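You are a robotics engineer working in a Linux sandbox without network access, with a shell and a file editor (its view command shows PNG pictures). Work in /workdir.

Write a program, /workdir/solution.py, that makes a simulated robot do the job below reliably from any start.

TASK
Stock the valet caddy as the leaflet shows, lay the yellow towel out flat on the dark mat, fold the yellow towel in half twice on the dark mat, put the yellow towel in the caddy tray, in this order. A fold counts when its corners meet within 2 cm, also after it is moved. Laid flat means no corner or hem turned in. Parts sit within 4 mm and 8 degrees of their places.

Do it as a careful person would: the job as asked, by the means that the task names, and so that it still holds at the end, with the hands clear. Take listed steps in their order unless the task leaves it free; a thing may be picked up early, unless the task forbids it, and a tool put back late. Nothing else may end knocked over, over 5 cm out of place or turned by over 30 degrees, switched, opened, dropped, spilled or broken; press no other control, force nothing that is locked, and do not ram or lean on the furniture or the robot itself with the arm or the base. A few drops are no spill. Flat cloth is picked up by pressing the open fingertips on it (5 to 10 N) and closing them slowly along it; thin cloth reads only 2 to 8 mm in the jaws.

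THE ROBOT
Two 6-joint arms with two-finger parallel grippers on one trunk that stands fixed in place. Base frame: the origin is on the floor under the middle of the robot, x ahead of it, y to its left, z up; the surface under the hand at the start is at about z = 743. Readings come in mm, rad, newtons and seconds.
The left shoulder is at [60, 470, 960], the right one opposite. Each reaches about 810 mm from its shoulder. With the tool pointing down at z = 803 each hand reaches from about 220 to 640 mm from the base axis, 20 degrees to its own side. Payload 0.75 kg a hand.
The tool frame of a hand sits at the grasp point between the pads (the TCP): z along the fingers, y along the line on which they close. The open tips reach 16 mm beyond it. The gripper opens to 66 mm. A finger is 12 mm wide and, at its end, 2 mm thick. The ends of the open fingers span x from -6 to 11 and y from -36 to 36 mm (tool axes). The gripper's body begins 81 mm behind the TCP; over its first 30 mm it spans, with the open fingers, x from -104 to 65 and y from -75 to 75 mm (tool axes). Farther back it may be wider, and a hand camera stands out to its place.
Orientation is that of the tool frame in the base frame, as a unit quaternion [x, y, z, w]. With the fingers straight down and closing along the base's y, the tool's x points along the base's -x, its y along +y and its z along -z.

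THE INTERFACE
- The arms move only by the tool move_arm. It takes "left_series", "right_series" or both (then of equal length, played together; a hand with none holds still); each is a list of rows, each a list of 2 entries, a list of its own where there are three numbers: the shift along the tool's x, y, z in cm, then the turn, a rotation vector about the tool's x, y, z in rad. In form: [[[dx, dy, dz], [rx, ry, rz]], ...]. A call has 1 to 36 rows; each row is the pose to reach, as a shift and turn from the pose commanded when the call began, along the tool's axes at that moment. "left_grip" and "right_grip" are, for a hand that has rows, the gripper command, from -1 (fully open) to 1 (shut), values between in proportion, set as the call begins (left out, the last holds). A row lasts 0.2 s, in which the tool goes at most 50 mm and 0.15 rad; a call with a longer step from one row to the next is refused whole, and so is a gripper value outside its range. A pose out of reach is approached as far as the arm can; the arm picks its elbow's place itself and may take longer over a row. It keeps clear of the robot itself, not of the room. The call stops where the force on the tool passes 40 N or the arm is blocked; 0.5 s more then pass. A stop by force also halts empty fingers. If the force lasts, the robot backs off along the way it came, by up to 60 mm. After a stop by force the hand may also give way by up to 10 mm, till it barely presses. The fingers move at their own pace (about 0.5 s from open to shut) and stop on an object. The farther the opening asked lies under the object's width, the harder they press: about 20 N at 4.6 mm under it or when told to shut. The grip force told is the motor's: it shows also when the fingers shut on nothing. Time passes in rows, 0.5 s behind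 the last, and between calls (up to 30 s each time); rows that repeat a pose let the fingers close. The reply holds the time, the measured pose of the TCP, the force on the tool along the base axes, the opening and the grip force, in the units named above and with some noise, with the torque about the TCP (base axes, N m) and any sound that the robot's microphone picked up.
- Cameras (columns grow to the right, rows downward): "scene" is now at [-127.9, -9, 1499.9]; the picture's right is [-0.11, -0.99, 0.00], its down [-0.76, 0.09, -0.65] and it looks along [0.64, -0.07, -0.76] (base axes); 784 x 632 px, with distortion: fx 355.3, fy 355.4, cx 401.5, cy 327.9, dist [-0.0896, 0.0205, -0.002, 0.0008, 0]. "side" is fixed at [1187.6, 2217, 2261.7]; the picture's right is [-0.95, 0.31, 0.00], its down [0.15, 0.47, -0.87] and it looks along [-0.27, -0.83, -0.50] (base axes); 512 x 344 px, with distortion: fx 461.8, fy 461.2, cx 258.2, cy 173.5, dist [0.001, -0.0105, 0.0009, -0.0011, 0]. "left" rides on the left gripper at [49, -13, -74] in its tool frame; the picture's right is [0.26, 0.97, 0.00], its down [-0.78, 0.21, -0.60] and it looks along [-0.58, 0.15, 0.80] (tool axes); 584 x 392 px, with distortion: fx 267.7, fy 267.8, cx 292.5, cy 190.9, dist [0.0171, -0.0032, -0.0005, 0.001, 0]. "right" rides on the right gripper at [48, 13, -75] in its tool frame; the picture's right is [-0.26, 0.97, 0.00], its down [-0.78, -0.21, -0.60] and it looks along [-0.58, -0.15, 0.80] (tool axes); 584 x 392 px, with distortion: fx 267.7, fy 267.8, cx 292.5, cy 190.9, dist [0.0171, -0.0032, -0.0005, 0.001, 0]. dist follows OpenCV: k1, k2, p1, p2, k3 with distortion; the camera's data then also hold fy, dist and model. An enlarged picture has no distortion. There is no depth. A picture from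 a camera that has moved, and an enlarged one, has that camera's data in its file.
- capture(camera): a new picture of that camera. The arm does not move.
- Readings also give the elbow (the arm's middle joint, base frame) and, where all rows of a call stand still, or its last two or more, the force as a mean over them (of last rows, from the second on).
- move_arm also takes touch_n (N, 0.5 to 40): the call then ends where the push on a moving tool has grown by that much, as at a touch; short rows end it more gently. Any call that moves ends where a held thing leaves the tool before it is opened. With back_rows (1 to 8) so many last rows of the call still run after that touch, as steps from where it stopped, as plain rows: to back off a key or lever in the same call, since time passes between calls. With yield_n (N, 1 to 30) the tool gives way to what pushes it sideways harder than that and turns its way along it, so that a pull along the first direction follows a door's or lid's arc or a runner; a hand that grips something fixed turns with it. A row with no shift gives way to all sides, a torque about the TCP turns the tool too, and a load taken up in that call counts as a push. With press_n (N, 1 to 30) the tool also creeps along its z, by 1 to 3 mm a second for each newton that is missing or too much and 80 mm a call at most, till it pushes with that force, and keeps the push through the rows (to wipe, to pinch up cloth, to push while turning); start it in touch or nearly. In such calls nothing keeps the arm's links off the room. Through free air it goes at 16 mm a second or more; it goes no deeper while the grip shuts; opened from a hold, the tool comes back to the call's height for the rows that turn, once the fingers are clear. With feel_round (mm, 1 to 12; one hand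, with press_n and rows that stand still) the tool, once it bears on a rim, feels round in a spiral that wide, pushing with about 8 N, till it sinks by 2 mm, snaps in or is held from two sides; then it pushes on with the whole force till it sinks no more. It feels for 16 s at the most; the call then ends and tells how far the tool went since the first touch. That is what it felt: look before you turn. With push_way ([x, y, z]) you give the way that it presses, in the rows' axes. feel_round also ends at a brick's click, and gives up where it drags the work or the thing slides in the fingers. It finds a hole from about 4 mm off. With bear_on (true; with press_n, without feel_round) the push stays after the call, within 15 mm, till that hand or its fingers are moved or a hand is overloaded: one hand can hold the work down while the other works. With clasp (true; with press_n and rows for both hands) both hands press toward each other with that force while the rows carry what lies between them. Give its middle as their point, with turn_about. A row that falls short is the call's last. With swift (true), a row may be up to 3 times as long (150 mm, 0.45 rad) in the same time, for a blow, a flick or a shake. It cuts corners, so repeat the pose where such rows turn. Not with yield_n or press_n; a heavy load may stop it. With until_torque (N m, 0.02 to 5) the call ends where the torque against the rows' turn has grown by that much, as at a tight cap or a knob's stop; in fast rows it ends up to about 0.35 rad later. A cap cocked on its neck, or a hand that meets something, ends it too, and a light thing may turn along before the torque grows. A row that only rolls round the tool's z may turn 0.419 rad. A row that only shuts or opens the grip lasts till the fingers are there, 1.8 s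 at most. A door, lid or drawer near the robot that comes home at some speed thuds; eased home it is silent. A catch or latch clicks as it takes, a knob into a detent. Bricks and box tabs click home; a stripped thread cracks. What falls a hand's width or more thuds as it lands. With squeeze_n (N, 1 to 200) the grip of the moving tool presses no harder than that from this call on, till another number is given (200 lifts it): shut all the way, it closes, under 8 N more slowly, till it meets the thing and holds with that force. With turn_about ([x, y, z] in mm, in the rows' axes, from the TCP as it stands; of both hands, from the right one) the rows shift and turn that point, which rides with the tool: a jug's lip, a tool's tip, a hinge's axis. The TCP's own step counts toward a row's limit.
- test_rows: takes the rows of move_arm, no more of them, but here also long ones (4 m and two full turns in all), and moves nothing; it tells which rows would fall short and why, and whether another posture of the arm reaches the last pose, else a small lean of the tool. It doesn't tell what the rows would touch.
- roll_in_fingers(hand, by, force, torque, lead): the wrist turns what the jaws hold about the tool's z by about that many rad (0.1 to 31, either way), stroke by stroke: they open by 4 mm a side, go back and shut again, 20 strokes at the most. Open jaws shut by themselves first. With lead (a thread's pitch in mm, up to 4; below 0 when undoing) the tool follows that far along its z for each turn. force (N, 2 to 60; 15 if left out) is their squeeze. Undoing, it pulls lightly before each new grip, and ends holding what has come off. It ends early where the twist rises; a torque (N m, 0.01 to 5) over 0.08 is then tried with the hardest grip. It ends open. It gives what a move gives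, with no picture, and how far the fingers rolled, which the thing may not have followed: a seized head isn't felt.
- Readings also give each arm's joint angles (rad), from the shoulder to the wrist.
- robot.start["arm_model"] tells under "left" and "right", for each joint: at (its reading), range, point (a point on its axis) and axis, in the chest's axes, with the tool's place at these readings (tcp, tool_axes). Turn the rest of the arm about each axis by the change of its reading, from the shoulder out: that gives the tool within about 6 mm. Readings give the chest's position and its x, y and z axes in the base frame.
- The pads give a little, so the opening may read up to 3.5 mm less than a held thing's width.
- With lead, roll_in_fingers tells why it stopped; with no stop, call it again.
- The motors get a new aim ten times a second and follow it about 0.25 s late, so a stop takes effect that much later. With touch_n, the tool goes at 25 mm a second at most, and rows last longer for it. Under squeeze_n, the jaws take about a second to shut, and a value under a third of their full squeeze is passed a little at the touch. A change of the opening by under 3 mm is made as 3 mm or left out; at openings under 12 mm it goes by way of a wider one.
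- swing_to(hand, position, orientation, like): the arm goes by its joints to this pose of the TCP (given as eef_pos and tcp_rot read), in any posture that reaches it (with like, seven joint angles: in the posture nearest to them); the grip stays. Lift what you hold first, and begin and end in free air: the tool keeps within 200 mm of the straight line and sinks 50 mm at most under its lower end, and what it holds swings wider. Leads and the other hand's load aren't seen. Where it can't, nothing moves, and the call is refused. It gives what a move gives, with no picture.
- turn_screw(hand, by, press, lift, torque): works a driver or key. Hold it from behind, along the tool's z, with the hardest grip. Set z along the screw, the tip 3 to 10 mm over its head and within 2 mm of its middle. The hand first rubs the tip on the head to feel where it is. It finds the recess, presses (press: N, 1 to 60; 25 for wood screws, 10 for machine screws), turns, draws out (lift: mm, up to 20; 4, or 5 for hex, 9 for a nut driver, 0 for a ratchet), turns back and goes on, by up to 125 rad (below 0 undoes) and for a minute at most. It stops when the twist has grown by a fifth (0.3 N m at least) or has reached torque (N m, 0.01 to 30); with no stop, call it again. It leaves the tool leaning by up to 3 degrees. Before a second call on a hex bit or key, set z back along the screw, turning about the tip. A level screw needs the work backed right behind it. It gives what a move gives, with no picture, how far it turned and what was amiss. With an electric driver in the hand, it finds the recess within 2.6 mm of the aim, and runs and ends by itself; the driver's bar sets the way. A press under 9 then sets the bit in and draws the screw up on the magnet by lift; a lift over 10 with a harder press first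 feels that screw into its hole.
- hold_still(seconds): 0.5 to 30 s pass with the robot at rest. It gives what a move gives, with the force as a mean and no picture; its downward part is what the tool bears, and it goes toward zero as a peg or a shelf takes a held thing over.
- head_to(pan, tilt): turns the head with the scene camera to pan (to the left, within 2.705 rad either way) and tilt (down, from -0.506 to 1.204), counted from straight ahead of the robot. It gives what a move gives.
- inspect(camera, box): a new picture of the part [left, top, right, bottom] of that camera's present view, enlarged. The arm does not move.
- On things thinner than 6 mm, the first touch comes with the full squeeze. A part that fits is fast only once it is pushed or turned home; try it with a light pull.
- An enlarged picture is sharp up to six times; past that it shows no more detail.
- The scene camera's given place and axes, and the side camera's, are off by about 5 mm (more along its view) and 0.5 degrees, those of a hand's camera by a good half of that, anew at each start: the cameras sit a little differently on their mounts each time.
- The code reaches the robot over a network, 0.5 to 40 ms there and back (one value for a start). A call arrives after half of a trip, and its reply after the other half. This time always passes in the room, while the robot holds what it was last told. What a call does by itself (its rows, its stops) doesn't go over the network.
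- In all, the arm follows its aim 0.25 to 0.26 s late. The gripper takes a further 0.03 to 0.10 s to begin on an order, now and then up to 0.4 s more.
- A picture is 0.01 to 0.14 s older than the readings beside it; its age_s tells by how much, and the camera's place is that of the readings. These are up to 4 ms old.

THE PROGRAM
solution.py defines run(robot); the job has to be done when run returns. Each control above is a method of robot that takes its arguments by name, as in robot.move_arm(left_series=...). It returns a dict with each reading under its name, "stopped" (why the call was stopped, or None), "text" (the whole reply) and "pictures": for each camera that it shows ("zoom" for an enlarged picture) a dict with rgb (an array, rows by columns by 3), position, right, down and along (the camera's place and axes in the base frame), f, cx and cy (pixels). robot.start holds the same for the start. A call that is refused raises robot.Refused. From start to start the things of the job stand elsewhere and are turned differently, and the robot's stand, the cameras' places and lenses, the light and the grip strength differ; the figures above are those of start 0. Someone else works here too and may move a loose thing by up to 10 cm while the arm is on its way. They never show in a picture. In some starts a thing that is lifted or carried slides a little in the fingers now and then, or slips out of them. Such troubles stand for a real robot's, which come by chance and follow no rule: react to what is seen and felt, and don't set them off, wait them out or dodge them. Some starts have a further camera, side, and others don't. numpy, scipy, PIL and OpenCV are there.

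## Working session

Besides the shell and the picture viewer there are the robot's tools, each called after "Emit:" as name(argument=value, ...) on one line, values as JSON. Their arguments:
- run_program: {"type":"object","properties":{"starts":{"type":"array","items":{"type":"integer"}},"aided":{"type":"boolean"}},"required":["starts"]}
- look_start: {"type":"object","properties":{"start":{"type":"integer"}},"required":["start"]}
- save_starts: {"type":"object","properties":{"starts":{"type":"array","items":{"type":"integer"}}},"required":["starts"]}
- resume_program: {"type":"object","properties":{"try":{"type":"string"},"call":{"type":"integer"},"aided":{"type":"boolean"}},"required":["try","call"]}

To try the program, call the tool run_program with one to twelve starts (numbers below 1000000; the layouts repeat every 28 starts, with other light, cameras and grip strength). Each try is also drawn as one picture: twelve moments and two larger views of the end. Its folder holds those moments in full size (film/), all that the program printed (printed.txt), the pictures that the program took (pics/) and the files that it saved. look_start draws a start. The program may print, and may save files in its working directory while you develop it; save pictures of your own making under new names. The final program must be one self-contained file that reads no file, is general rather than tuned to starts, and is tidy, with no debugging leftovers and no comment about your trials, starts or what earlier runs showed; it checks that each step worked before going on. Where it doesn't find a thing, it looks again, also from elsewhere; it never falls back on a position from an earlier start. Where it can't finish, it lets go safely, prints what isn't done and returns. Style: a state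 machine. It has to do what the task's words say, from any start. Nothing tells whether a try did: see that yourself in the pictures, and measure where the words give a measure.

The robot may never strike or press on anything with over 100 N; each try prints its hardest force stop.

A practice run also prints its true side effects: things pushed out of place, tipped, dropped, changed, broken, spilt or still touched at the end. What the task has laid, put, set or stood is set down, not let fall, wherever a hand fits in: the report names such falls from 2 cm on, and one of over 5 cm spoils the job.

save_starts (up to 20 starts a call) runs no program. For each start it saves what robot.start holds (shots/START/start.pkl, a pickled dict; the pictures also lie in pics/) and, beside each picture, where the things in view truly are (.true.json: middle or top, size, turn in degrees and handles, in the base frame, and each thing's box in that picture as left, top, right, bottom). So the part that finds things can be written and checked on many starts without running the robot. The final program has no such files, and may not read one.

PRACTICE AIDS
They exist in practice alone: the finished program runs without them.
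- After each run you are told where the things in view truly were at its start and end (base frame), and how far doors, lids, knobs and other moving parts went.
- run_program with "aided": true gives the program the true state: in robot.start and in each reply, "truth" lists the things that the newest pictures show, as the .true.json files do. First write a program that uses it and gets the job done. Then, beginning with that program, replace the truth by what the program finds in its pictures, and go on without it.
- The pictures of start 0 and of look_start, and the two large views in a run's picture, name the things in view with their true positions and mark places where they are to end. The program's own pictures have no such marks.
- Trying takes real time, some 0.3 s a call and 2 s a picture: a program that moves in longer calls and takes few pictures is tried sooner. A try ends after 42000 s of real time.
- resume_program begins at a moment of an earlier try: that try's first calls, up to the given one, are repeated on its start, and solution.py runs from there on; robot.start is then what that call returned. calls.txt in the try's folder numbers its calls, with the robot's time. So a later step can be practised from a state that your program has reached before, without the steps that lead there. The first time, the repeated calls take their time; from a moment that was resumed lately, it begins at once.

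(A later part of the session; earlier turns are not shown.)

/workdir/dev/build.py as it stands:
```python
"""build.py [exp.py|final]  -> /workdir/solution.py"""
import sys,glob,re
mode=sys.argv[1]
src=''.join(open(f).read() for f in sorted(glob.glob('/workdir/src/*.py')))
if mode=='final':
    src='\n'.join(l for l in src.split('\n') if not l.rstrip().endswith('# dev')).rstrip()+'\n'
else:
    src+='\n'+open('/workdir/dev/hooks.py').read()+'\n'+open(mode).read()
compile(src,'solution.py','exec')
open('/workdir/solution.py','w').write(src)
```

```bash
cd /workdir && cat src/60_towel* src/70_cloth*
```

```text
# ---------------------------------------------------------------- seeing the towel

SIDE = 314.0
FRINGE = 3.0        # the towel's outline shows this far beyond its hems
CLOTH_Z = MAT_Z + 1.5


@dataclass
class Corner:
    """A point of the towel's outline, the ways of its two edges, how far these run straight,
    and how little it looks like a single square corner lying flat."""
    point: np.ndarray
    ways: np.ndarray
    runs: np.ndarray
    flaw: float

    @property
    def inward(self):
        return unit(self.ways.sum(0))


def fit_line(points):
    """A point on the line through some points, and its way from the first to the last."""
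    middle = points.mean(0)
    way = np.linalg.svd(points - middle, full_matrices=False)[2][0]
    return middle, way * np.sign(way @ (points[-1] - points[0]))


def crossing(first, second):
    (a, u), (b, v) = first, second
    return a + u * ((b - a) @ across(v)) / (u @ across(v) + 1e-9)


class Outline:
    """The towel from above, pieced together from views, on a grid of 1 mm around a point."""

    def __init__(self, views, around, reach=420):
        self.views = views
        self.low = np.round(around[:2]) - reach
        grid = at(plan_grid(self.low, self.low + 2 * reach, 1.0), CLOTH_Z)
        total, weights = np.zeros(grid.shape[:2] + (2,)), np.zeros(grid.shape[:2])
        for view in views:
            rays = grid - view.origin
            steep = -unit(rays)[..., 2]
            weight = view.sees(grid) * (steep > 0.6) * (400 * steep / length(rays)) ** 6
            layers = np.dstack([likeness(view.rgb, "yellow"), view.rgb[..., 0] / towel_red(view)])
            total += weight[..., None] * view.sample(layers, grid)
            weights += weight
        yellow, self.shade = np.moveaxis(total / (weights[..., None] + 1e-9), -1, 0)
        self.seen = weights > 0
        labels, count = ndimage.label(grown(shrunk(blurred(yellow, 1.0) > 0.5, 2), 4))
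        sizes = np.bincount(labels.ravel(), minlength=2)[1:]
        self.mask = ndimage.binary_fill_holes((labels == sizes.argmax() + 1) & (blurred(yellow, 1.0) > 0.5))
        self.area = float(self.mask.sum())
        self.border = np.zeros((0, 2))
        if self.area > 4000:
            contours = cv2.findContours(self.mask.astype(np.uint8), cv2.RETR_EXTERNAL, cv2.CHAIN_APPROX_NONE)[0]
            points = ndimage.gaussian_filter1d(max(contours, key=len)[:, 0, ::-1].astype(float), 1.5, axis=0, mode="wrap")
            run = np.r_[0, np.cumsum(length(np.diff(points, axis=0)))]
            self.border = self.low + np.stack([np.interp(np.arange(run[-1]), run, c) for c in points.T], -1)

    def value(self, image, points):
        return pick(image, (np.asarray(points)[..., :2] - self.low)[..., ::-1])

    @property
    def middle(self):
        return self.low + np.argwhere(self.mask).mean(0)

    def box(self):
        """The least rectangle around the outline: its frame, turned least, and its size."""
        middle, size, degrees = cv2.minAreaRect(self.border.astype(np.float32))
        quarters = round(degrees / 90)
        return Frame(np.array(middle), math.radians(degrees - 90 * quarters)), np.roll(size, quarters)

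    def quad(self):
        """Where the lines of its four edges meet: far left, near left, near right, far right."""
        frame, size = self.box()
        local, lines = frame.local(self.border) / (size / 2), []
        for axis, sign in ((0, 1), (1, 1), (0, -1), (1, -1)):
            edge = (sign * local[:, axis] > 0.6) & (np.abs(local[:, 1 - axis]) < 0.6)
            if edge.sum() < 20:
                raise Trouble("the towel has no four edges")
            lines.append(fit_line(self.border[edge][np.argsort(local[edge, 1 - axis])]))
        return np.array([crossing(lines[i], lines[(i + 1) % 4]) for i in range(4)])

    def sides(self):
        """The lengths of its left, near, right and far edge."""
        corners = self.quad()
        return length(np.roll(corners, -1, 0) - corners)

    def raggedness(self, numbers=(0, 1, 2, 3), within=math.inf):
        """How far the outline and the lines of its four edges part at the most, within some
        distance of some of its corners."""
        corners = self.quad()
        ideal = np.linspace(corners, np.roll(corners, 1, 0), 160).reshape(-1, 2)
        gaps = length(ideal[:, None] - self.border)
        near = length(np.vstack([ideal, self.border])[:, None] - corners[list(numbers)]).min(1) < within
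        return float(np.r_[gaps.min(1), gaps.min(0)][near].max())

    def hem(self, first, second):
        """Two of its corners, measured each by itself, and the way from the edge between them inward."""
        quad = self.quad()
        along = unit(quad[second] - quad[first])
        inward = across(along) * np.sign((quad.mean(0) - quad[first]) @ across(along))
        corners = [self.corner_near(quad[first], [inward, along]), self.corner_near(quad[second], [inward, -along])]
        if any(corner is None for corner in corners):
            raise Trouble("a corner of the towel is not to be seen")
        return corners, inward

    def measures(self, sides, under, over, ragged):
        """Whether it is four-sided, with its sides so little under and over some lengths."""
        try:
            excess = self.sides() - sides
        except Trouble:
            return False
        trace('measures', self.quad().mean(0), self.box()[0].yaw, excess, 'rag', self.raggedness(), 'area', self.area / SIDE ** 2)  # dev
        return excess.min() > -under and excess.max() < over and self.raggedness() < ragged

    def cut_off(self):
        """The points of the border beyond which nothing was seen."""
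        return self.border[self.value(grown(~self.seen, 6), self.border) > 0.5]

    def edge_points(self):
        """The points of the border at which the towel was seen to end."""
        return self.border[self.value(grown(~self.seen, 4), self.border) < 0.5]

    def corner_near(self, guess, ways):
        """The corner near a guess from which two edges run along these ways; None if it is not seen."""
        ways = np.array(ways)
        local = (self.edge_points() - guess) @ ways.T
        local = local[length(local) < 100]
        if len(local) < 30:
            return None
        offsets = local - local[local.sum(1).argmin()]
        edges = [(along > 8) & (along < 45) & (out < along) for out, along in (offsets.T, offsets.T[::-1])]
        if min(edge.sum() for edge in edges) < 6:
            return None
        return guess + [np.median(local[edge, axis]) for axis, edge in enumerate(edges)] @ ways

    def corners(self):
        """The outline's points, the most like a flat corner first."""
        border = self.border
        before, after = (unit(np.roll(border, k, 0) - border) for k in (22, -22))
        sharp = (before * after).sum(1) - 2 * (self.value(self.mask, border + 8 * unit(before + after)) < 0.5)
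        peaks = np.nonzero((sharp == ndimage.maximum_filter1d(sharp, 41, mode="wrap")) & (sharp > -0.7))[0]
        creases = length(np.dstack(np.gradient(blurred(self.shade, 1.5)))) * shrunk(self.mask, 6)
        found = []
        for peak in peaks:
            arms = [border[(peak + sign * np.arange(5, int(SIDE) + 20)) % len(border)] for sign in (1, -1)]
            lines = [fit_line(arm[:35]) for arm in arms]
            ways = np.array([way for _, way in lines])
            point = crossing(*lines)
            blunt = length(point - border[peak])
            if blunt > 25:
                point = border[peak]
            sector = point + np.linspace(0, 45, 23)[:, None, None] * unit(np.linspace(*ways, 15))
            crease = np.percentile(self.value(creases, sector), 95)
            unseen = self.value(grown(~self.seen, 6), sector).max()
            parts = [abs(ways[0] @ ways[1]) / 0.25, max(blunt - 2.5, 0) / 3, crease / 0.012, 9 * unseen]
            found.append(Corner(point, ways, np.array([straight_run(point, arm) for arm in arms]), float(length(parts))))
            found[-1].parts = parts  # dev
        return sorted(found, key=lambda corner: corner.flaw)


def straight_run(start, points):
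    """How far a row of points keeps to a straight line from its start."""
    for count in range(len(points), 10, -5):
        offsets = points[:count] - start
        if np.abs(offsets @ across(unit(offsets[-1]))).max() < 2 + 0.03 * count:
            return float(length(offsets[-1]))
    return 0.0


def towel_red(view):
    """The red of the towel where it is well lit."""
    reds = view.rgb[..., 0][likeness(view.rgb, "yellow") > 0.5]
    return float(np.percentile(reds, 70)) if len(reds) > 50 else 200.0


def glance(rig, arm, target):
    """The towel's outline near a point, as one hand sees it from two sides."""
    views = []
    places = arm.viewpoints(at(target, CLOTH_Z), 330, HOVER_Z + 20)
    for place in [place for place in places if hands_apart(place, rig.other(arm).place) > 40][:2]:
        rig.travel(arm, place, height=HOVER_Z + 40, opening=FULL_OPENING, pause=2)
        views.append(rig.look(arm))
    keep('scan', views, around=target)  # dev
    outline = Outline(views, target)
    if len(outline.border) == 0:
        raise Trouble("the towel is not where it was laid")
    return outline


def scan(rig, arms, around, distance=430.0):
    """Looks down on the towel near a point till its whole outline has been seen."""
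    views, target, used = [], np.array(around[:2], float), Counter()
    for _ in range(6):
        arm = min(arms, key=lambda arm: length(target - arm.shoulder[:2]))
        places = arm.viewpoints(at(target, CLOTH_Z), distance, HOVER_Z + 40)
        if not places:
            break
        if rig.other(arm) in arms:
            rig.rest(rig.other(arm))
        key = tuple(np.round(target / 80))
        rig.travel(arm, places[used[key] % len(places)], height=HOVER_Z + 40, opening=FULL_OPENING, pause=2)
        used[key] += 1
        views.append(rig.look(arm))
        outline = Outline(views, around)
        gaps = outline.cut_off()
        if len(gaps) == 0:
            keep('scan', views, around=around)  # dev
            return outline
        farthest = gaps[length(gaps - outline.middle).argmax()]
        target = gaps[length(gaps - farthest) < 120].mean(0)
    keep('scan', views, around=around)  # dev
    raise Trouble("the towel is not to be seen whole")


# ---------------------------------------------------------------- handling the towel

PINCH_OPENING = 44.0
SCOOP_OPENING = 38.0
FLAP = 16.0             # the cloth that a pinch leaves beyond its outer fingertip
HEM_GRASP = 26.0        # so much of a hem is between the fingers that have scooped it up
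HEM_INSET = 26.0        # and so far from its corner
LAYER = 1.9             # the cloth's thickness
PRESS = 6.0             # newtons
STILL = np.zeros(2)
AHEAD, LEFTWARD = np.eye(2)


def pinch_place(arm, middle, way, level, yaw, tilt=0.0, stroke=STILL, dip=0.0):
    """The place, with a yaw near the one given, at which the fingertips close along about a way
    on a point, and from which they can make a stroke. The hand leans along its heading by the
    tilt, or more, and along the way by the dip. None if out of reach."""
    azimuth = arm.azimuth(middle)
    yaws = azimuth + wrap(bearing(way) + np.array([0.5, -0.5]) * math.pi - azimuth)
    leans = sorted(np.arange(tilt or -0.35, 0.76, 0.05), key=abs)
    for square in sorted(yaws, key=lambda other: abs(other - yaw)):
        outward = np.sign(math.cos(square - azimuth))
        for askew, lean in itertools.product((0.0, 0.15, -0.15, 0.3, -0.3, 0.45, -0.45, 0.6, -0.6), leans):
            ahead = heading(square + askew)
            place = Place(np.zeros(3), square + askew, outward * lean * ahead + dip * (way @ across(ahead)) * across(ahead))
            place = standing_on(place, at(middle, level))
            ends = [place, place.shifted(at(stroke, 0.0))]
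            if (all(clearance(end, PINCH_OPENING, arm.obstacles) > 7 for end in ends)
                    and arm.reaches(*ends, place.shifted(at(6 * heading(azimuth), 25.0)))):
                return place
    return None


def standing_on(place, point):
    """A place shifted so that the fingertips stand on a point with their lower corners."""
    return place.with_tip(point + 8 * abs(place.axes[2, 0]) * UP)


def beside_corner(point, inward, along_hem):
    """The middle of a pinch near a corner, which has both fingertips on the cloth."""
    return point + (FLAP + PINCH_OPENING / 2) * inward + HEM_INSET * along_hem


def land(rig, arm):
    """Presses the fingertips down until they sink no more."""
    for _ in range(4):
        before = arm.place.tip[2]
        rig.press({arm: STILL}, PRESS, rows=6)
        trace('  pressed', arm.place.tip, arm.force)  # dev
        if arm.force[2] > 5 and (arm.place.tip[2] > before - 0.7 or arm.place.tip[2] < CLOTH_Z + 1):
            return


def press_down(rig, arm, place, opening):
    """Brings the fingertips down on a place until they press there."""
    if place is None:
        raise Trouble(f"the {arm.name} hand does not reach the towel")
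    rig.travel(arm, arm.within_reach(place.shifted(55 * UP)), height=HOVER_Z, opening=opening, pause=1)
    rig.go({arm: place.shifted(32 * UP)}, speed=60, pause=2)
    for height in (20, 10, 3):
        if arm.place.tip[2] > place.tip[2] + height + 3:
            rig.move({arm: arm.place.with_tip(place.tip + height * UP)}, speed=40, pause=2)
        trace('  down', arm.place.tip - place.tip, (arm.place.lean - place.lean) * 1000)  # dev
    land(rig, arm)


def close_on(rig, arm, sweep=STILL):
    """Closes the pressing fingertips along the cloth and eases off."""
    rig.press({arm: sweep}, PRESS, rows=7, opening=0.0, squeeze_n=16)
    trace('  pinched', arm.place.tip, arm.width)  # dev
    rig.go({arm: arm.place.shifted(10 * UP)}, speed=50)
    jaws(rig, arm)  # dev


def has_cloth(arm, layers=1):
    """Whether a loop of so many layers is between the fingers."""
    return arm.width > 2.3 * layers - 1.4


def pinch(rig, arm, place, opening=PINCH_OPENING):
    """Pinches up the top layer of cloth; tells whether it was caught."""
    press_down(rig, arm, place, opening)
    close_on(rig, arm)
    return has_cloth(arm)


def scoop_place(arm, held, inward, level, layers, yaw, tilt=0.0, grasp=HEM_GRASP):
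    """The place at which one fingertip stands on some layers of cloth and the other beside them."""
    middle = held - (grasp + SCOOP_OPENING - HEM_GRASP) / 2 * inward
    return pinch_place(arm, middle, inward, level + layers * LAYER / 2, yaw, tilt, held - middle,
                       dip=(layers - 0.5) * LAYER / (grasp + 1))


def scoop(rig, arm, place, inward, grasp=HEM_GRASP):
    """Holds the cloth down with one fingertip while the other sweeps its edge up against it;
    returns the point that was held down."""
    press_down(rig, arm, place, grasp + SCOOP_OPENING - HEM_GRASP)
    closing = arm.place.axes[:2, 1]
    sweep = arm.width / 2 * closing * np.sign(closing @ inward)
    held = arm.place.tip[:2] + sweep
    close_on(rig, arm, 1.2 * sweep)
    trace('  scooped', held, arm.place.tip[:2] - held, arm.width)  # dev
    return held


def lift_off(rig, arms):
    rig.go({arm: arm.within_reach(arm.place.shifted(50 * UP)) for arm in arms}, speed=70)


def smooth(rig, arm, corner, outward, level):
    """Strokes a corner flat: one fingertip holds the cloth down while the other slides out over it."""
    stroke = FULL_OPENING / 2 * outward
    place = pinch_place(arm, corner - FULL_OPENING * outward, outward, level, arm.azimuth(corner), stroke=stroke, dip=0.04)
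    press_down(rig, arm, place, 0.0)
    for opening in np.linspace(0, FULL_OPENING, 6)[1:]:
        rig.press({arm: stroke / 5}, PRESS, rows=3, opening=opening)
        trace('  smooth', arm.place.tip - at(corner, 0.0), arm.width, arm.force)  # dev
    lift_off(rig, [arm])


def lead(rig, tracks, yaws=None, tilts=None, speed=130.0, pause=1):
    """Takes the fingertips that hold the towel through points, turning the hands evenly to
    their last yaws and tilts, and leaning them further only where their reach asks it."""
    tracks = {arm: np.vstack([arm.place.tip, points]) for arm, points in tracks.items()}
    legs = np.max([length(np.diff(points, axis=0)) for points in tracks.values()], 0) + 1e-3
    marks = np.r_[0, np.cumsum(legs)]
    stops = np.concatenate([np.linspace(a, b, math.ceil((b - a) / (0.2 * speed)) + 1)[1:]
                            for a, b in zip(marks, marks[1:])])
    paths = {arm: [] for arm in tracks}
    for arm, points in tracks.items():
        start, tilt = arm.place, (tilts or {}).get(arm, 0.0)
        turn, extra = (yaws or {}).get(arm, start.yaw) - start.yaw, start.lean - tilt * heading(start.yaw)
        for share in stops / marks[-1]:
            tip = np.array([np.interp(share * marks[-1], marks, column) for column in points.T])
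            yaw = start.yaw + share * turn
            place = Place(tip, yaw, tilt * heading(yaw) + (1 - share) * extra).with_tip(tip)
            paths[arm].append(arm.within_reach(place).with_tip(tip))
    rig.go(paths, speed=1.5 * speed, pause=pause)
    if any(arm.width < 0.5 for arm in tracks):
        raise Trouble("the towel slipped out of the fingers")


def unpinch(rig, outwards):
    """Lands the pinches, which hang low over the bench, backward so that their flaps trail
    outward; then opens the pressing fingers, which draws the pinched loops flat again."""
    paths = {}
    for arm, way in outwards.items():
        here = arm.place
        spot = here.tip[:2] - 12 * way
        place = pinch_place(arm, spot, across(heading(here.yaw)), CLOTH_Z + 6, here.yaw)
        paths[arm] = place if place and abs(place.yaw - here.yaw) < 1 else here.with_tip(at(spot, CLOTH_Z + 6))
    rig.go(paths, speed=50, pause=1)
    for arm in outwards:
        land(rig, arm)
    for opening, slide in ((0.0, 18), (16.0, 9), (32.0, 9), (PINCH_OPENING + 6, 9)):
        rig.press({arm: slide * way for arm, way in outwards.items()}, PRESS, rows=4, opening=opening)
        trace('  unpinch', *[arm.place.tip for arm in outwards])  # dev
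    lift_off(rig, outwards)


def let_lie(rig, outwards):
    """Opens the hands and draws each up and outward off the towel."""
    rig.stay(list(outwards), 3, opening=SCOOP_OPENING)
    rig.go({arm: arm.within_reach(arm.place.shifted(at(20 * way, 45.0))) for arm, way in outwards.items()}, speed=60)


def span(rig):
    return float(length(rig.left.place.tip - rig.right.place.tip))


def between_hands(rig):
    return (rig.left.place.tip[:2] + rig.right.place.tip[:2]) / 2


def abreast(rig, middles, width, way=LEFTWARD):
    """Tracks for both hands, a width apart about the middles, the left one along the way."""
    return {arm: np.asarray(middles) + arm.side * width / 2 * at(way, 0.0) for arm in rig.arms}


def hoist(rig, inward, goal, turn, tilts=None):
    """Lifts a hem that both hands hold till the towel hangs free, and turns it on the way to a point."""
    width, way = span(rig) - 1, bearing(rig.left.place.tip - rig.right.place.tip)
    lifted = at(between_hands(rig) + 50 * inward, goal[2])
    lead(rig, abreast(rig, [lifted], width, heading(way)), tilts=tilts, speed=110)
    shares = np.linspace(0, 1, 7)[1:]
    ways = heading(way + shares * wrap(math.pi / 2 - way))
    lead(rig, abreast(rig, lifted + shares[:, None] * (goal - lifted), width, ways),
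         {arm: arm.place.yaw + turn for arm in rig.arms}, tilts, speed=100, pause=3)


def stretch(rig, most):
    """Draws the right hand away from the left till the towel between them is just taut."""
    left, right = rig.arms
    way, pulls = unit(right.place.tip - left.place.tip), []
    while span(rig) < most:
        rig.go({right: right.within_reach(right.place.shifted(8 * way))}, speed=40, pause=1)
        pulls.append((left.force - right.force) @ way / 2)
        trace('  stretch', span(rig), pulls[-1])  # dev
        if pulls[-1] > min(pulls) + 3.0:
            break
    return span(rig) - 6


def laying(end, way, drop, slide, last_height):
    """The track along a way on which cloth that hangs by the drop below the fingertips is drawn
    out flat, while its low edge trails by the slide."""
    curve = [(0.0, 0.0, 1.0), (0.0, 0.35, 1.0), (0.2, 0.7, 0.85), (0.5, 0.85, 0.68), (0.8, 0.9, 0.41),
             (0.94, 0.95, 0.21), (1.0, 1.0, 0.0)]
    track = np.array([at(end - ((1 - a) * drop + (1 - b) * slide) * way, MAT_Z + max(c * drop, last_height))
                      for a, b, c in curve])
    track[0, 2] += 35
    return track
```

```bash
cd /workdir && cat src/90_towel_job* && cat exp/full.py && cat dev/hooks.py && cat dev/b.sh
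```

```text
EASY_REACH = np.array([424.0, 0.0])         # both hands reach all of a towel that lies here
FOLDED_X = 305.0                            # the near edge of the folded towel
WHOLE, HALF = SIDE + 2 * FRINGE, SIDE / 2 + 2 * FRINGE
FAR_LEFT, NEAR_LEFT, NEAR_RIGHT, FAR_RIGHT = range(4)


@dataclass
class Hold:
    """By which corner a hand is to take a hem, and with what yaw and tilt."""
    corner: int
    yaw: float
    tilt: float = 0.0


class Job(Stocking):
    """The further states, which spread, fold and stow the towel."""

    def __init__(self, robot):
        super().__init__(robot)
        self.towel = None       # its outline as last seen
        self.left_at = None     # where it was last put down
        self.let_go_at = None   # where a hand last gave it up
        self.turns = {}         # for each hand that holds a corner, the yaw at which to lay it
        self.spreads = 0        # how often it has been spread since it was opened out
        self.smoothed = False

    @property
    def own_arm(self):
        """The arm on whose side the mat lies."""
        return self.rig.left if self.mat.origin[1] > 15 else self.rig.right

    def free_near(self, spot, size=SIDE):
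        """The point nearest to a spot at which a hand fits between a square of cloth and the stocked caddy."""
        return np.array([spot[0], max([spot[1]] + [foot[1] + size / 2 + 118 for _, foot in self.standing()])])

    def on_mat_near(self, spot, size=SIDE):
        """The like, for a square that is to lie wholly on the mat."""
        play = MAT_HALF - size / 2 - [9, 12]
        return np.clip(self.free_near(spot, size), self.mat.origin - play, self.mat.origin + play)

    @property
    def mat_is_far(self):
        """Whether one hand does not get down to the far hem of a towel on the mat."""
        return length(self.on_mat_near(EASY_REACH) - EASY_REACH) > 100

    def on_mat(self, outline):
        return bool(np.all(np.abs(self.mat.local(outline.border)) < MAT_HALF + FRINGE))

    def seek_towel(self):
        spots = [self.left_at] * (self.left_at is not None) + list(self.mat.world([[100, 370], [0, 0], [0, -400]]))
        for spot in spots:
            self.towel = scan(self.rig, self.rig.arms, spot, 430 if self.towel else 330)
            if len(self.towel.border):
                self.left_at = self.towel.middle
                return self.towel
        raise Trouble("the towel is not to be seen")

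    def find_towel(self):
        """Looks at the towel and decides what it needs next."""
        for arm in self.rig.arms:
            arm.obstacles = self.standing()
        outline = self.seek_towel()
        towel('scan')  # dev
        if abs(outline.box()[0].yaw) > 0.5 or not outline.measures(WHOLE, 90, 25, 90):
            return State.DRAW_OUT
        if self.on_mat(outline) and length(outline.middle - self.on_mat_near(EASY_REACH)) < 40:
            if self.spreads and not self.smoothed: return State.SMOOTH  # dev
            if outline.measures(WHOLE, 14, 10, 10) and (self.spreads >= 2 or VARIANT(self) % 2):
                return State.FOLD_ONCE
            if self.spreads >= 2 and outline.measures(WHOLE, 30, 15, 30): return State.FOLD_ONCE  # dev
        return State.SPREAD if self.spreads < 3 and self.best_hem() else State.DRAW_OUT

    def corner_pinch(self, arm, corner, inward, along, turn, laid_yaw):
        """The place at which to pinch near a corner, so that the hand has about the laid yaw
        once it has made a turn."""
        middle = beside_corner(corner, inward, along)
        return pinch_place(arm, middle, inward, self.level_at(middle) + 1.5, laid_yaw - turn)

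    def draw_out(self):
        """Hangs the towel from its best corner and draws it out along the bench."""
        rig, (left, right) = self.rig, self.rig.arms
        inner = self.towel.middle if self.let_go_at is None else self.let_go_at
        for corner in sorted(self.towel.corners(), key=lambda corner: corner.flaw - length(corner.point - inner) / 40):
            along, inward = sorted(corner.ways, key=lambda way: way @ across(corner.inward))
            turn = wrap(-math.pi / 4 - bearing(inward))
            place = self.corner_pinch(left, corner.point, inward, along, turn, -0.7 * math.pi)
            if place:
                break
        else:
            return self.fetch()
        trace('corner', corner.point, corner.flaw, corner.parts, corner.runs, place.yaw, turn)  # dev
        rig.rest(right)
        self.let_go_at = place.tip[:2]
        if not pinch(rig, left, place):
            raise Trouble("the fingers did not catch the towel")
        drop = math.sqrt(2) * SIDE - 40
        start = np.array([max(self.mat.origin[0] - 120, 325), max(self.mat.origin[1] - 170, -160)])
        yaw = min(place.yaw + turn + 2 * math.pi * np.arange(-1, 2), key=lambda yaw: abs(yaw + 0.7))
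        self.left_at, self.let_go_at = np.array([start[0], 180.0]), None
        lead(rig, {left: [at(place.tip[:2] + 50 * corner.inward, MAT_Z + drop + 25)]}, speed=160)
        lead(rig, {left: [at(start, MAT_Z + drop + 25)]}, {left: yaw}, pause=4)
        lead(rig, {left: [[start[0], y, MAT_Z + z] for y, z in ((start[1] + 100, drop - 40), (290, 50), (350, 25))]})
        towel('kite')  # dev
        return State.DOUBLE

    def fetch(self):
        """Brings a towel that the left hand does not reach to the middle."""
        arm, middle = self.rig.right, self.towel.middle
        self.rig.rest(self.rig.left)
        places = [pinch_place(arm, middle, across(heading(yaw)), CLOTH_Z + 8, yaw)
                  for yaw in arm.azimuth(middle) + np.arange(-2.4, 2.5, 0.4)]
        if not pinch(self.rig, arm, max(filter(None, places), default=None,
                                        key=lambda place: clearance(place, PINCH_OPENING, self.standing()))):
            raise Trouble("the fingers did not catch the towel")
        self.lay_down([arm])
        return State.FIND_TOWEL

    def double(self):
        """Takes the towel's trailing corner with the other hand and lays the towel down
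        doubled, so that a corner next to the first one stands out on top."""
        rig, (left, right) = self.rig, self.rig.arms
        held = left.place.tip[:2]
        outline = glance(rig, right, held - 1.15 * SIDE * LEFTWARD)
        tip = outline.border[length(outline.border - held).argmax()]
        near = outline.border[length(outline.border - tip) < 80]
        inward = unit(unit(near - tip).sum(0))
        trace('tip', tip, length(tip - held), inward, [(c.point, c.flaw, c.runs) for c in outline.corners()[:1]])  # dev
        if length(tip - held) < 1.05 * SIDE:
            raise Trouble("the towel is not held by a corner")
        for middle, way in ((tip + 56 * inward - 13 * across(inward), inward), (tip + 35 * inward, across(inward))):
            if pinch(rig, right, pinch_place(right, middle, way, self.level_at(middle) + 1.5, 0.3)):
                break
        else:
            raise Trouble("the fingers did not catch the towel")
        drop, width = 0.72 * SIDE, span(rig) - 2
        end = np.array([DECK_X + drop + 125, max(self.mat.origin[1] + 55, -90)])
        track = laying(end, AHEAD, drop, 70.0, 24.0)
        lifted = at(between_hands(rig) - 50 * LEFTWARD, track[0, 2])
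        self.left_at = end - 80 * AHEAD
        lead(rig, abreast(rig, [lifted, track[0] + [45, 10, 0]], width),
             {right: right.place.yaw + wrap(math.pi / 2 - bearing(inward))})
        width = stretch(rig, 365.0)
        lead(rig, abreast(rig, track[:1], width), pause=3)
        towel('hang1')  # dev
        lead(rig, abreast(rig, track[1:], width), speed=110)
        unpinch(rig, {right: -LEFTWARD})
        towel('triangle')  # dev
        return State.TAKE_SECOND

    def take_second(self):
        """Takes the corner next to the one that the left hand holds."""
        rig, (left, right) = self.rig, self.rig.arms
        held = left.place.tip[:2]
        outline = glance(rig, right, held - [0.65 * SIDE, 0.65 * SIDE])
        corners = [corner for corner in outline.corners() if 0.72 < length(corner.point - held) / SIDE < 1.06]
        trace('second', [(c.point, c.flaw, c.runs, length(c.point - held)) for c in corners[:2]])  # dev
        if not corners or corners[0].flaw > 8:
            raise Trouble("no second corner of the towel stands out")
        corner = corners[0]
        along, inward = sorted(corner.ways, key=lambda way: -way @ (held - corner.point))
        turn = -bearing(inward)
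        place = self.corner_pinch(right, corner.point, inward, along, turn, math.pi / 2)
        if not pinch(rig, right, place):
            raise Trouble("the fingers did not catch the towel")
        self.turns = {left: left.place.yaw + math.pi / 4, right: place.yaw + turn}
        return State.OPEN_OUT

    def open_out(self):
        """Lifts the towel by the two corners and lays it out where both hands reach its far hem."""
        rig, middle = self.rig, self.free_near(EASY_REACH)
        track = laying(middle - (SIDE / 2 - 54) * AHEAD, -AHEAD, SIDE - 60, 60.0, 22.0)
        top, width = track[0, 2], min(span(rig), SIDE - 2 * HEM_INSET - 20)
        way = unit((rig.left.place.tip - rig.right.place.tip)[:2])
        self.left_at, self.spreads, self.smoothed = middle, 0, False
        lead(rig, abreast(rig, [at(between_hands(rig) + 60 * AHEAD, top)], width, way))
        lead(rig, abreast(rig, [at(middle, top)], width), self.turns)
        width = stretch(rig, SIDE - HEM_INSET)
        lead(rig, abreast(rig, track[:1], width), pause=4)
        towel('hang2')  # dev
        lead(rig, abreast(rig, track[1:], width), speed=110)
        towel('laid2'); trace('span', span(rig), width)  # dev
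        unpinch(rig, {arm: -AHEAD + 0.2 * arm.side * LEFTWARD for arm in rig.arms})
        return State.FIND_TOWEL

    def scoop_places(self, holds, layers):
        """For each hand its corner and the place at which to scoop the hem up, and the way inward."""
        corners, inward = self.towel.hem(*(hold.corner for hold in holds.values()))
        plan = {}
        for (arm, hold), corner, other in zip(holds.items(), corners, corners[::-1]):
            held = corner + (FRINGE + HEM_GRASP) * inward + HEM_INSET * unit(other - corner)
            plan[arm] = corner, scoop_place(arm, held, inward, self.level_at(held), layers, hold.yaw, hold.tilt)
        return plan, inward

    def take_hem(self, holds, layers):
        """Scoops a hem up near its corners. Returns the way from it into the towel, and how far
        each hand holds it from its corner, along that way and to the left of it."""
        rig, offsets = self.rig, {}
        for arm in rig.arms:
            rig.rest(arm)
        for arm, hold in holds.items():
            for deeper in (0.0, 0.5, 1.0):
                plan, inward = self.scoop_places(holds, layers + deeper)
                corner, place = plan[arm]
                offsets[arm] = Frame(corner, bearing(inward)).local(scoop(rig, arm, place, inward))
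                if has_cloth(arm, layers if hold.corner in (NEAR_LEFT, NEAR_RIGHT) else 1):
                    break
                let_lie(rig, {arm: -inward})
            else:
                raise Trouble("the fingers did not catch the towel's hem")
        return inward, offsets

    def best_hem(self):
        """The holds for the near or the far hem, whichever lies better; None if neither will do."""
        options = []
        for numbers, side in (((NEAR_LEFT, NEAR_RIGHT), 1), ((FAR_LEFT, FAR_RIGHT), 3)):
            holds = {arm: Hold(number, -arm.side * math.pi / 2) for arm, number in zip(self.rig.arms, numbers)}
            flaw = self.towel.raggedness(numbers, SIDE / 2) + abs(self.towel.sides()[side] - WHOLE) / 2
            flaw += 10 * (side == 1 and self.spreads == 0)      # this one has just been pinched
            trace('hem', side, flaw)  # dev
            with suppress(Trouble):
                if flaw < 35 and all(place for _, place in self.scoop_places(holds, 1)[0].values()):
                    options.append((flaw + 20 * (side == 3 and self.mat_is_far), holds))
        return min(options, key=lambda option: option[0])[1] if options else None

    def spread(self):
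        """Lifts the towel by its better hem and lays it out flat on the mat."""
        rig = self.rig
        inward, _ = self.take_hem(self.best_hem(), 1)
        way = -np.sign(inward[0]) * AHEAD
        middle = (self.free_near if way[0] > 0 and self.mat_is_far else self.on_mat_near)(EASY_REACH)
        track = laying(middle + (SIDE / 2 - HEM_GRASP) * way, way, SIDE - HEM_GRASP, 50.0, 10.0)
        track[:, 0] = track[:, 0].clip(DECK_X + 35, 640)
        self.left_at, self.spreads, self.smoothed = middle, self.spreads + 1, False
        self.way = way  # dev
        hoist(rig, inward, at([EASY_REACH[0], middle[1]], track[0, 2]), wrap(bearing(-way) - bearing(inward)))
        width = stretch(rig, SIDE - HEM_INSET)
        lead(rig, abreast(rig, track[:1], width), pause=4)
        towel('hang3'); trace('span', span(rig), width); scene(self.mat, 'p_hang', 900., (200, 220, 150))  # dev
        lead(rig, abreast(rig, track[1:], width), speed=110)
        towel('laid3'); trace('tips', *[arm.place.tip for arm in rig.arms], *[arm.place.lean for arm in rig.arms])  # dev
        let_lie(rig, {arm: way for arm in rig.arms})
        return State.FIND_TOWEL

    def smooth_corners(self, numbers, layers):
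        """Strokes some of the corners of the towel's outline flat."""
        corners = self.towel.quad()
        for corner in corners[numbers]:
            outward = unit(np.sign(corner - corners.mean(0)))
            arm = self.rig.left if outward[1] > 0 else self.rig.right
            self.rig.rest(self.rig.other(arm))
            closeup(self.rig, arm, at(corner - 25 * outward, CLOTH_Z), 'rough')  # dev
            smooth(self.rig, arm, corner, outward, MAT_Z + layers * LAYER)
            closeup(self.rig, arm, at(corner - 25 * outward, CLOTH_Z), 'smooth')  # dev

    def smooth(self):
        self.smoothed = True
        self.smooth_corners([FAR_LEFT, FAR_RIGHT] if self.way[0] > 0 else [NEAR_LEFT, NEAR_RIGHT], 1)
        return State.FIND_TOWEL

    def fold(self, holds, layers, y):
        """Lifts the towel by a hem, lays its lower half down away from the robot, and comes
        back to lay the held hem on the other one."""
        rig, hem, drop = self.rig, np.array([FOLDED_X, y]), SIDE - HEM_GRASP
        inward, offsets = self.take_hem(holds, layers)
        tilts = {arm: hold.tilt for arm, hold in holds.items()}
        track = laying(hem + (drop + 22) * AHEAD, AHEAD, drop, 70.0, 0.0)[:5]
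        track[4] = at(hem + SIDE / 2 * AHEAD, MAT_Z + drop - SIDE / 2)
        self.left_at = hem + SIDE / 4 * AHEAD
        hoist(rig, inward, track[0] + [30 * layers, 0, 0], -bearing(inward), tilts)
        width = stretch(rig, SIDE - HEM_INSET) if layers == 1 else span(rig)
        lead(rig, abreast(rig, track[:1], width), tilts=tilts, speed=60, pause=3)
< truncated lines 272-278 >
...=2)
        for _ in range(2):
            rig.go({arm: arm.place.with_tip(at(goal, heights[arm])) for arm, goal in goals.items()}, speed=30, pause=2)
            trace('  placed', *[arm.place.tip - at(goal, heights[arm]) for arm, goal in goals.items()])  # dev
        towel('placed'); trace('tips', *[arm.place.tip for arm in holds], *[arm.place.lean for arm in holds])  # dev
        for arm in holds: jaws(rig, arm)  # dev
        let_lie(rig, {arm: -AHEAD for arm in holds})
        rig.go({arm: arm.within_reach(arm.place.at_height(HOVER_Z).shifted(at(60 * arm.side * LEFTWARD, 0.0))) for arm in holds})
        rig.rest(self.own_arm)
        self.seek_towel()
        trace('FOLD rough', fold_dist(towel('rough')))  # dev

    def meeting_points(self, offsets, width):
        """Where the hands that hold a hem up have to bring it, as their cameras show the other hem."""
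        rig = self.rig
        guesses = {arm: arm.place.tip[:2] - [SIDE / 2, offset[1]] for arm, offset in offsets.items()}
        middle = np.mean(list(guesses.values()), 0)
        views = [rig.look(arm) for arm in rig.arms]
        keep('scan', views, around=middle)  # dev
        outline = Outline(views, middle, 260)
        corners = {arm: outline.corner_near(guess, [AHEAD, -arm.side * LEFTWARD]) for arm, guess in guesses.items()}
        shifts = {arm: corner - guesses[arm] for arm, corner in corners.items() if corner is not None}
        trace('  meet', *[(arm.name, shift) for arm, shift in shifts.items()])  # dev
        if not shifts:
            raise Trouble("the towel's other hem is not to be seen")
        shift = np.mean(list(shifts.values()), 0)
        points = outline.edge_points()
        edge = fit_line(points[np.all(np.abs(points - middle - shift) < [15, width / 2 + 10], 1)])
        for arm in guesses.keys() - shifts.keys():
            corners[arm] = crossing(edge, (guesses[arm] + shift, AHEAD))
        left, right = (corners[arm] + offsets[arm] for arm in rig.arms)
        excess = max(length(left - right) - width, 0.0) / 2 * LEFTWARD
        return {rig.left: left - excess, rig.right: right + excess}

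    def fold_once(self):
        """Lays the near hem on the far one."""
        left, right = self.rig.arms
        y = self.on_mat_near(EASY_REACH + 100 * self.own_arm.side * LEFTWARD)[1]
        self.fold({left: Hold(NEAR_LEFT, math.pi / 2), right: Hold(NEAR_RIGHT, -math.pi / 2)}, 1, y)
        sides = np.tile([HALF, WHOLE], 2)
        if not self.towel.measures(sides, 30, 30, 40):
            raise Trouble("the first fold is not even")
        if VARIANT(self) // 2 % 2: trace('FOLD1', fold_dist(towel('fold1'))); return State.FOLD_AGAIN  # dev
        self.smooth_corners([NEAR_LEFT, NEAR_RIGHT], 2)
        self.seek_towel().measures(sides, 25, 25, 25)
        trace('FOLD1', fold_dist(towel('fold1')))  # dev
        return State.FOLD_AGAIN

    @property
    def stack(self):
        """The corner of the folded towel at which its own four corners lie."""
        return NEAR_LEFT if self.own_arm is self.rig.left else NEAR_RIGHT

    def fold_again(self):
        """Lays the end that both hands reach on the other one."""
        near, far = self.own_arm, self.rig.other(self.own_arm)
        numbers = (NEAR_RIGHT, FAR_RIGHT) if near is self.rig.left else (NEAR_LEFT, FAR_LEFT)
        y = self.on_mat_near(EASY_REACH, SIDE / 2 + 20)[1]
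        self.fold({near: Hold(numbers[0], 0.0, 0.65), far: Hold(numbers[1], 0.0)}, 2, y)
        if not self.towel.measures(HALF, 35, 35, 40):
            raise Trouble("the second fold is not even")
        self.smooth_corners([self.stack], 4)
        self.seek_towel().measures(HALF, 35, 35, 35)
        trace('FOLD2', fold_dist(towel('fold2')))  # dev
        return State.STOW

    def tray_landing(self, place, held, inward, drop):
        """The yaw, the way and the last point with which the right hand lays the folded towel
        squarely into the tray, if it takes it at a place."""
        arm, options = self.rig.right, []
        packet = Frame(self.towel.quad().mean(0), self.towel.box()[0].yaw)
        for quarters in range(-6, 7):
            laid = Frame(self.caddy.world(TRAY_MIDDLE), self.caddy.yaw + quarters * math.pi / 2)
            end, turn = laid.world(packet.local(held)), laid.yaw - packet.yaw
            way = -heading(bearing(inward) + turn)
            last = Place(at(end, TRAY_Z + TIP + 10), place.yaw + turn)
            if (way @ across(heading(self.caddy.yaw)) < 0 and arm.reaches(last, last.shifted(at(-drop * way, drop)))
                    and clearance(last, SCOOP_OPENING, self.standing()) > 0):
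                options.append((abs(last.yaw - arm.azimuth(end)), last.yaw, way, end))
        if not options:
            raise Trouble("the tray is out of reach")
        return min(options, key=lambda option: option[0])[1:]

    def stow(self):
        """Takes the folded towel by its four corners and lays it into the tray."""
        rig, arm = self.rig, self.rig.right
        rig.rest(rig.left)
        self.locate_caddy()
        corner = self.towel.hem(self.stack, NEAR_LEFT + NEAR_RIGHT - self.stack)[0][0]
        inward = unit(self.towel.quad().mean(0) - corner)
        kind = VARIANT(self) // 4 % 3  # dev
        trace('VARIANT stow', kind)  # dev
        if kind == 0:
            held = corner + 25 * inward
            place = pinch_place(arm, held, across(inward), MAT_Z, bearing(inward))
        else:
            grasp = 40.0 if kind == 1 else 52.0
            held = corner + (grasp + 4) * inward
            place = scoop_place(arm, held, inward, MAT_Z, 4, arm.azimuth(held), grasp=grasp)
        if place is None:
            raise Trouble("the folded towel is out of reach")
        drop = math.sqrt(2) * SIDE / 2 - length(held - corner)
        yaw, way, end = self.tray_landing(place, held, inward, drop)
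        pinch(rig, arm, place, FULL_OPENING) if kind == 0 else scoop(rig, arm, place, inward, grasp)
        trace('FOLD held', fold_dist(towel('held3')), arm.width)  # dev
        track = laying(end, way, drop, 0.0, 14.0)
        high = HOLE_Z + BOTTLE.height + drop + 20
        self.left_at = self.caddy.world(TRAY_MIDDLE)
        lead(rig, {arm: [at(held + 25 * inward, MAT_Z + 0.5 * drop), at(held + 0.4 * drop * inward, MAT_Z + drop),
                         at(held + 0.4 * drop * inward, high)]}, speed=90)
        trace('FOLD hung', fold_dist(towel('hang4')), arm.width); snap('p_hang3', arm.place.tip - 100 * UP, (120, 150, 120))  # dev
        lead(rig, {arm: [at(track[0], high)]}, {arm: yaw}, speed=100)
        lead(rig, {arm: track[:1]}, pause=3)
        snap('p_over', at(self.caddy.world(TRAY_MIDDLE), 830.0), (120, 120, 100))  # dev
        lead(rig, {arm: track[1:]}, speed=70)
        trace('FOLD in', fold_dist(towel('in')))  # dev
        let_lie(rig, {arm: 0.3 * way})
        return State.CHECK_TRAY

    def check_tray(self):
        rig = self.rig
        self.towel = scan(rig, [rig.right], self.left_at, 330)
        c = towel('tray'); trace('TRAY', self.caddy.local(c) - TRAY_MIDDLE, fold_dist(c)); closeup(rig, rig.right, c.mean(0), 'tray')  # dev
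        rig.rest(rig.right)
        if not self.towel.measures(HALF, 35, 35, 35):
            raise Trouble("the towel does not lie folded in the tray")
        return State.DONE

    def lay_down(self, holders):
        """Puts down the towel, however it hangs from the hands, where both reach it."""
        rig, drop = self.rig, SIDE if len(holders) == 2 else 1.3 * SIDE
        for arm in set(rig.arms) - set(holders):
            rig.rest(arm)
        width = min(span(rig), SIDE - 2 * HEM_INSET) * (len(holders) - 1)
        track = np.array([at(EASY_REACH + [x, 0], MAT_Z + z) for x, z in ((170, drop + 30), (150, 0.8 * drop), (-110, 15))])
        self.left_at, self.let_go_at = EASY_REACH, track[-1, :2]
        lead(rig, {arm: [at(arm.place.tip, track[0, 2]), *abreast(rig, track, width)[arm]] for arm in holders})
        let_lie(rig, {arm: -AHEAD for arm in holders})

    def let_go(self):
        """Puts down whatever the hands hold."""
        super().let_go()
        holders = [arm for arm in self.rig.arms if 0.5 < arm.width < 20]
        if any(arm.place.tip[2] > MAT_Z + 45 for arm in holders):
            self.lay_down(holders)
        elif holders:
            self.let_go_at = holders[0].place.tip[:2]
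            let_lie(self.rig, {arm: STILL for arm in holders})
def VARIANT(job): return (int(abs(job.rig.left.offsets[0]) * 1e7) + 5 * getattr(job, 'cycle', 0)) % 120
BUDGET = 2700
def run_job(job, state):
    job.cycle = 0
    while True:
        try:
            if state is State.DONE: job.cycle += 1; state = State.FIND_TOWEL
            if _time.time() - Dev.cur.t0 > BUDGET - 900 * (state is State.DRAW_OUT) and state.value < State.FOLD_AGAIN.value: return
            trace('==', state.name)
            if job.caddy: save_job(job)
            state = getattr(job, state.name.lower())()
        except Exception as trouble:
            trace('TROUBLE' if isinstance(trouble, Trouble) else 'CRASH', trouble if isinstance(trouble, Trouble) else _tb.format_exc()[-700:].replace('\n', ' '))
            job.failures[state] += 1
            if sum(job.failures.values()) > 12: return
            try: job.let_go()
            except Trouble as t: trace('TROUBLE letting go', t); job.rig.stay(job.rig.arms, 3, opening=40.)
            if state.value >= State.FOLD_ONCE.value: job.cycle += 1
            if state.value >= State.FIND_TOWEL.value or job.failures[State.FIND_PARTS] >= 2:
                state = State.FIND_TOWEL; job.feet = {}
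            elif state in (State.HAND_OVER, State.SEAT_PART, State.CHECK_STOCK):
                state = State.FIND_CADDY
def main(robot): run_job(Job(robot),State.CALIBRATE)
run=guarded(main)
# ---- development hooks
import pickle as _pickle, time as _time, os as _os, traceback as _tb
class Dev:
    cur=None; first=0
    def __init__(s,robot):
        s._r=robot; s.start=robot.start; s.Refused=robot.Refused; s.n=0; s.t=robot.start.get('time',0); s.t0=_time.time()
        s.f=open('log.txt','w'); s.T={}; s.calls=open('calls.pkl','wb'); Dev.cur=s; s._note('start',{},robot.start); s.k=0; s.pics=[]
        _os.makedirs('dbg',exist_ok=True)
    def _note(s,name,kw,r):
        for t in r.get('truth') or []: s.T[t['name']]=t
        s.t=r.get('time',s.t)
        _pickle.dump((s.n,name,kw,{k:v for k,v in r.items() if k!='pictures'}),s.calls); s.calls.flush()
    def __getattr__(s,name):
        def call(**kw):
            s.n+=1; r=getattr(s._r,name)(**kw); s._note(name,kw,r)
            extra=[l for l in r['text'].split('\n') if any(w in l for w in ('stopped','reach','sound','heard','left the','slip','thud','click')) and 'as much as was asked' not in l]
            if extra and name!='test_rows': trace('   !',name,' | '.join(extra)[:260])
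            return r
        return call
def _fmt(a):
    if isinstance(a,np.ndarray): return str(np.round(a.astype(float),1 if np.abs(a).max(initial=0)>5 else 2).tolist()).replace(' ','')
    if isinstance(a,(float,np.floating)): return '%.2f'%a
    if isinstance(a,(list,tuple)): return '['+','.join(_fmt(x) for x in a)+']'
    return str(a)
def trace(*a):
    s=Dev.cur; print(f'[{s.n+Dev.first} {s.t:.0f}s {_time.time()-s.t0:.0f}r]',*[_fmt(x) for x in a],file=s.f,flush=True)
def keep(tag,obj=None,**kw):
    """saves views (as png + pickle) or other objects"""
    s=Dev.cur; s.k+=1; base=f'dbg/{s.k:03d}_{tag}'
    def pack(o):
        if isinstance(o,View):
            d=dict(o.__dict__); d['rgb']=cv2.imencode('.png',o.rgb)[1]; d['free']=cv2.imencode('.png',o.free.astype(np.uint8))[1]
            return ('View',{k:v for k,v in d.items() if k in('rgb','free','origin','axes','lens','distortion','size','joints','eye')})
        if isinstance(o,(Frame,Place)): return (type(o).__name__,dict(o.__dict__))
        if isinstance(o,Arm): return o.name
        if isinstance(o,(list,tuple)): return [pack(x) for x in o]
        if isinstance(o,dict): return {pack(k):pack(x) for k,x in o.items()}
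        return o
    _pickle.dump(dict(obj=pack(obj),truth=dict(s.T),n=s.n,**pack(kw)),open(base+'.pkl','wb'))
def refresh_truth():
    s=Dev.cur; s.capture(camera='scene'); return s.T
def snap(tag,c,h):
    """scene zoom for my own eyes"""
    s=Dev.cur; v=View(s.start['pictures']['scene']) if 'scene' in s.start['pictures'] else getattr(s,'_sv',None) if '_sv' in s.__dict__ else None
    if v is None: v=s._sv=View(s.capture(camera='scene')['pictures']['scene'])
    P=np.array([[c[0]+a*h[0],c[1]+b*h[1],c[2]+e*h[2]] for a in (-1,1) for b in (-1,1) for e in (-1,1)])
    uv=v.project(P); lo=np.maximum(uv.min(0),0); hi=np.minimum(uv.max(0),[783,631])
    z=View(s.inspect(camera='scene',box=[int(lo[0]),int(lo[1]),int(hi[0]),int(hi[1])])['pictures']['zoom']); keep(tag,z); return z
def guarded(fn):
    def run(robot):
        d=Dev(robot)
        try: fn(d)
        except Exception: trace('CRASH',_tb.format_exc()[-900:]); print('CRASH',_tb.format_exc()[-200:])
        trace('end')
    return run
def report(part):
    if not Dev.cur.T: return
    T=refresh_truth(); t=T['valet caddy']; F=Frame(np.array(t['centre'][:2]),math.radians(t['yaw']))
    trace('RESULT',part.colour,F.local(T[part.name]['centre']),T[part.name]['centre'][2],T[part.name]['tilt'],t['centre'])
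def towel(tag=''):
    T=refresh_truth(); t=T['yellow towel']; c=np.array(t['own_corners'])
    trace('TOWEL',tag,c,'open',t['lies_open'],'top',t['top_z'],{k:v for k,v in t.items() if k not in('name','centre','corners','top_z','own_corners','lies_open','box')})
    return c
def save_job(job,name='job'):
    rig=job.rig
    d=dict(start={k:v for k,v in Dev.cur.start.items() if k!='pictures'},arms=[dict(offsets=a.offsets,mount=a.mount,lag=a.lag,gains=a.gains) for a in rig.arms],
           mat=(job.mat.origin,job.mat.yaw),caddy=(job.caddy.origin,job.caddy.yaw) if job.caddy else None,n=Dev.cur.n,first=Dev.first)
    _pickle.dump(d,open(name+'.pkl','wb')); trace('SAVED',name)
def scene(mat,tag,z=800.,h=(260,330,80)): return snap(tag,at(mat.origin+[0,40],z),h)
def jaws(rig,arm,tag='jaws'):
    if not Dev.jaws: return
    u,w=(292+(35 if arm.name=='left' else -35)*0,150)
    z=rig._true_view(arm,Dev.cur.inspect(camera=arm.name,box=[u-110,w-100,u+110,w+120])['pictures']['zoom']); keep(tag,z)
Dev.jaws=True
def fold_dist(c):
    d=length(c[:,None]-c[None]); return np.round(d[np.triu_indices(4,1)])
def closeup(rig,arm,p,tag='close',half=45):
    try:
        pl=arm.viewpoints(p,260,HOVER_Z-20)[0]; rig.travel(arm,pl,height=HOVER_Z,opening=FULL_OPENING,pause=2)
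    except (Trouble,IndexError) as t: trace('no closeup',t); return
    v=rig.look(arm); P=np.array(p)+half*np.array([[1,1,0],[1,-1,0],[-1,1,0],[-1,-1,0],[0,0,.6]]); keep(tag,rig.enlarge(arm,v,P),p=p)
#!/bin/bash
# b.sh exp1 exp2 ... : concatenates experiments and builds
cd /workdir; rm -f /tmp/exp.py; for f in "$@"; do cat exp/$f.py >> /tmp/exp.py; done; python3 dev/build.py /tmp/exp.py
```

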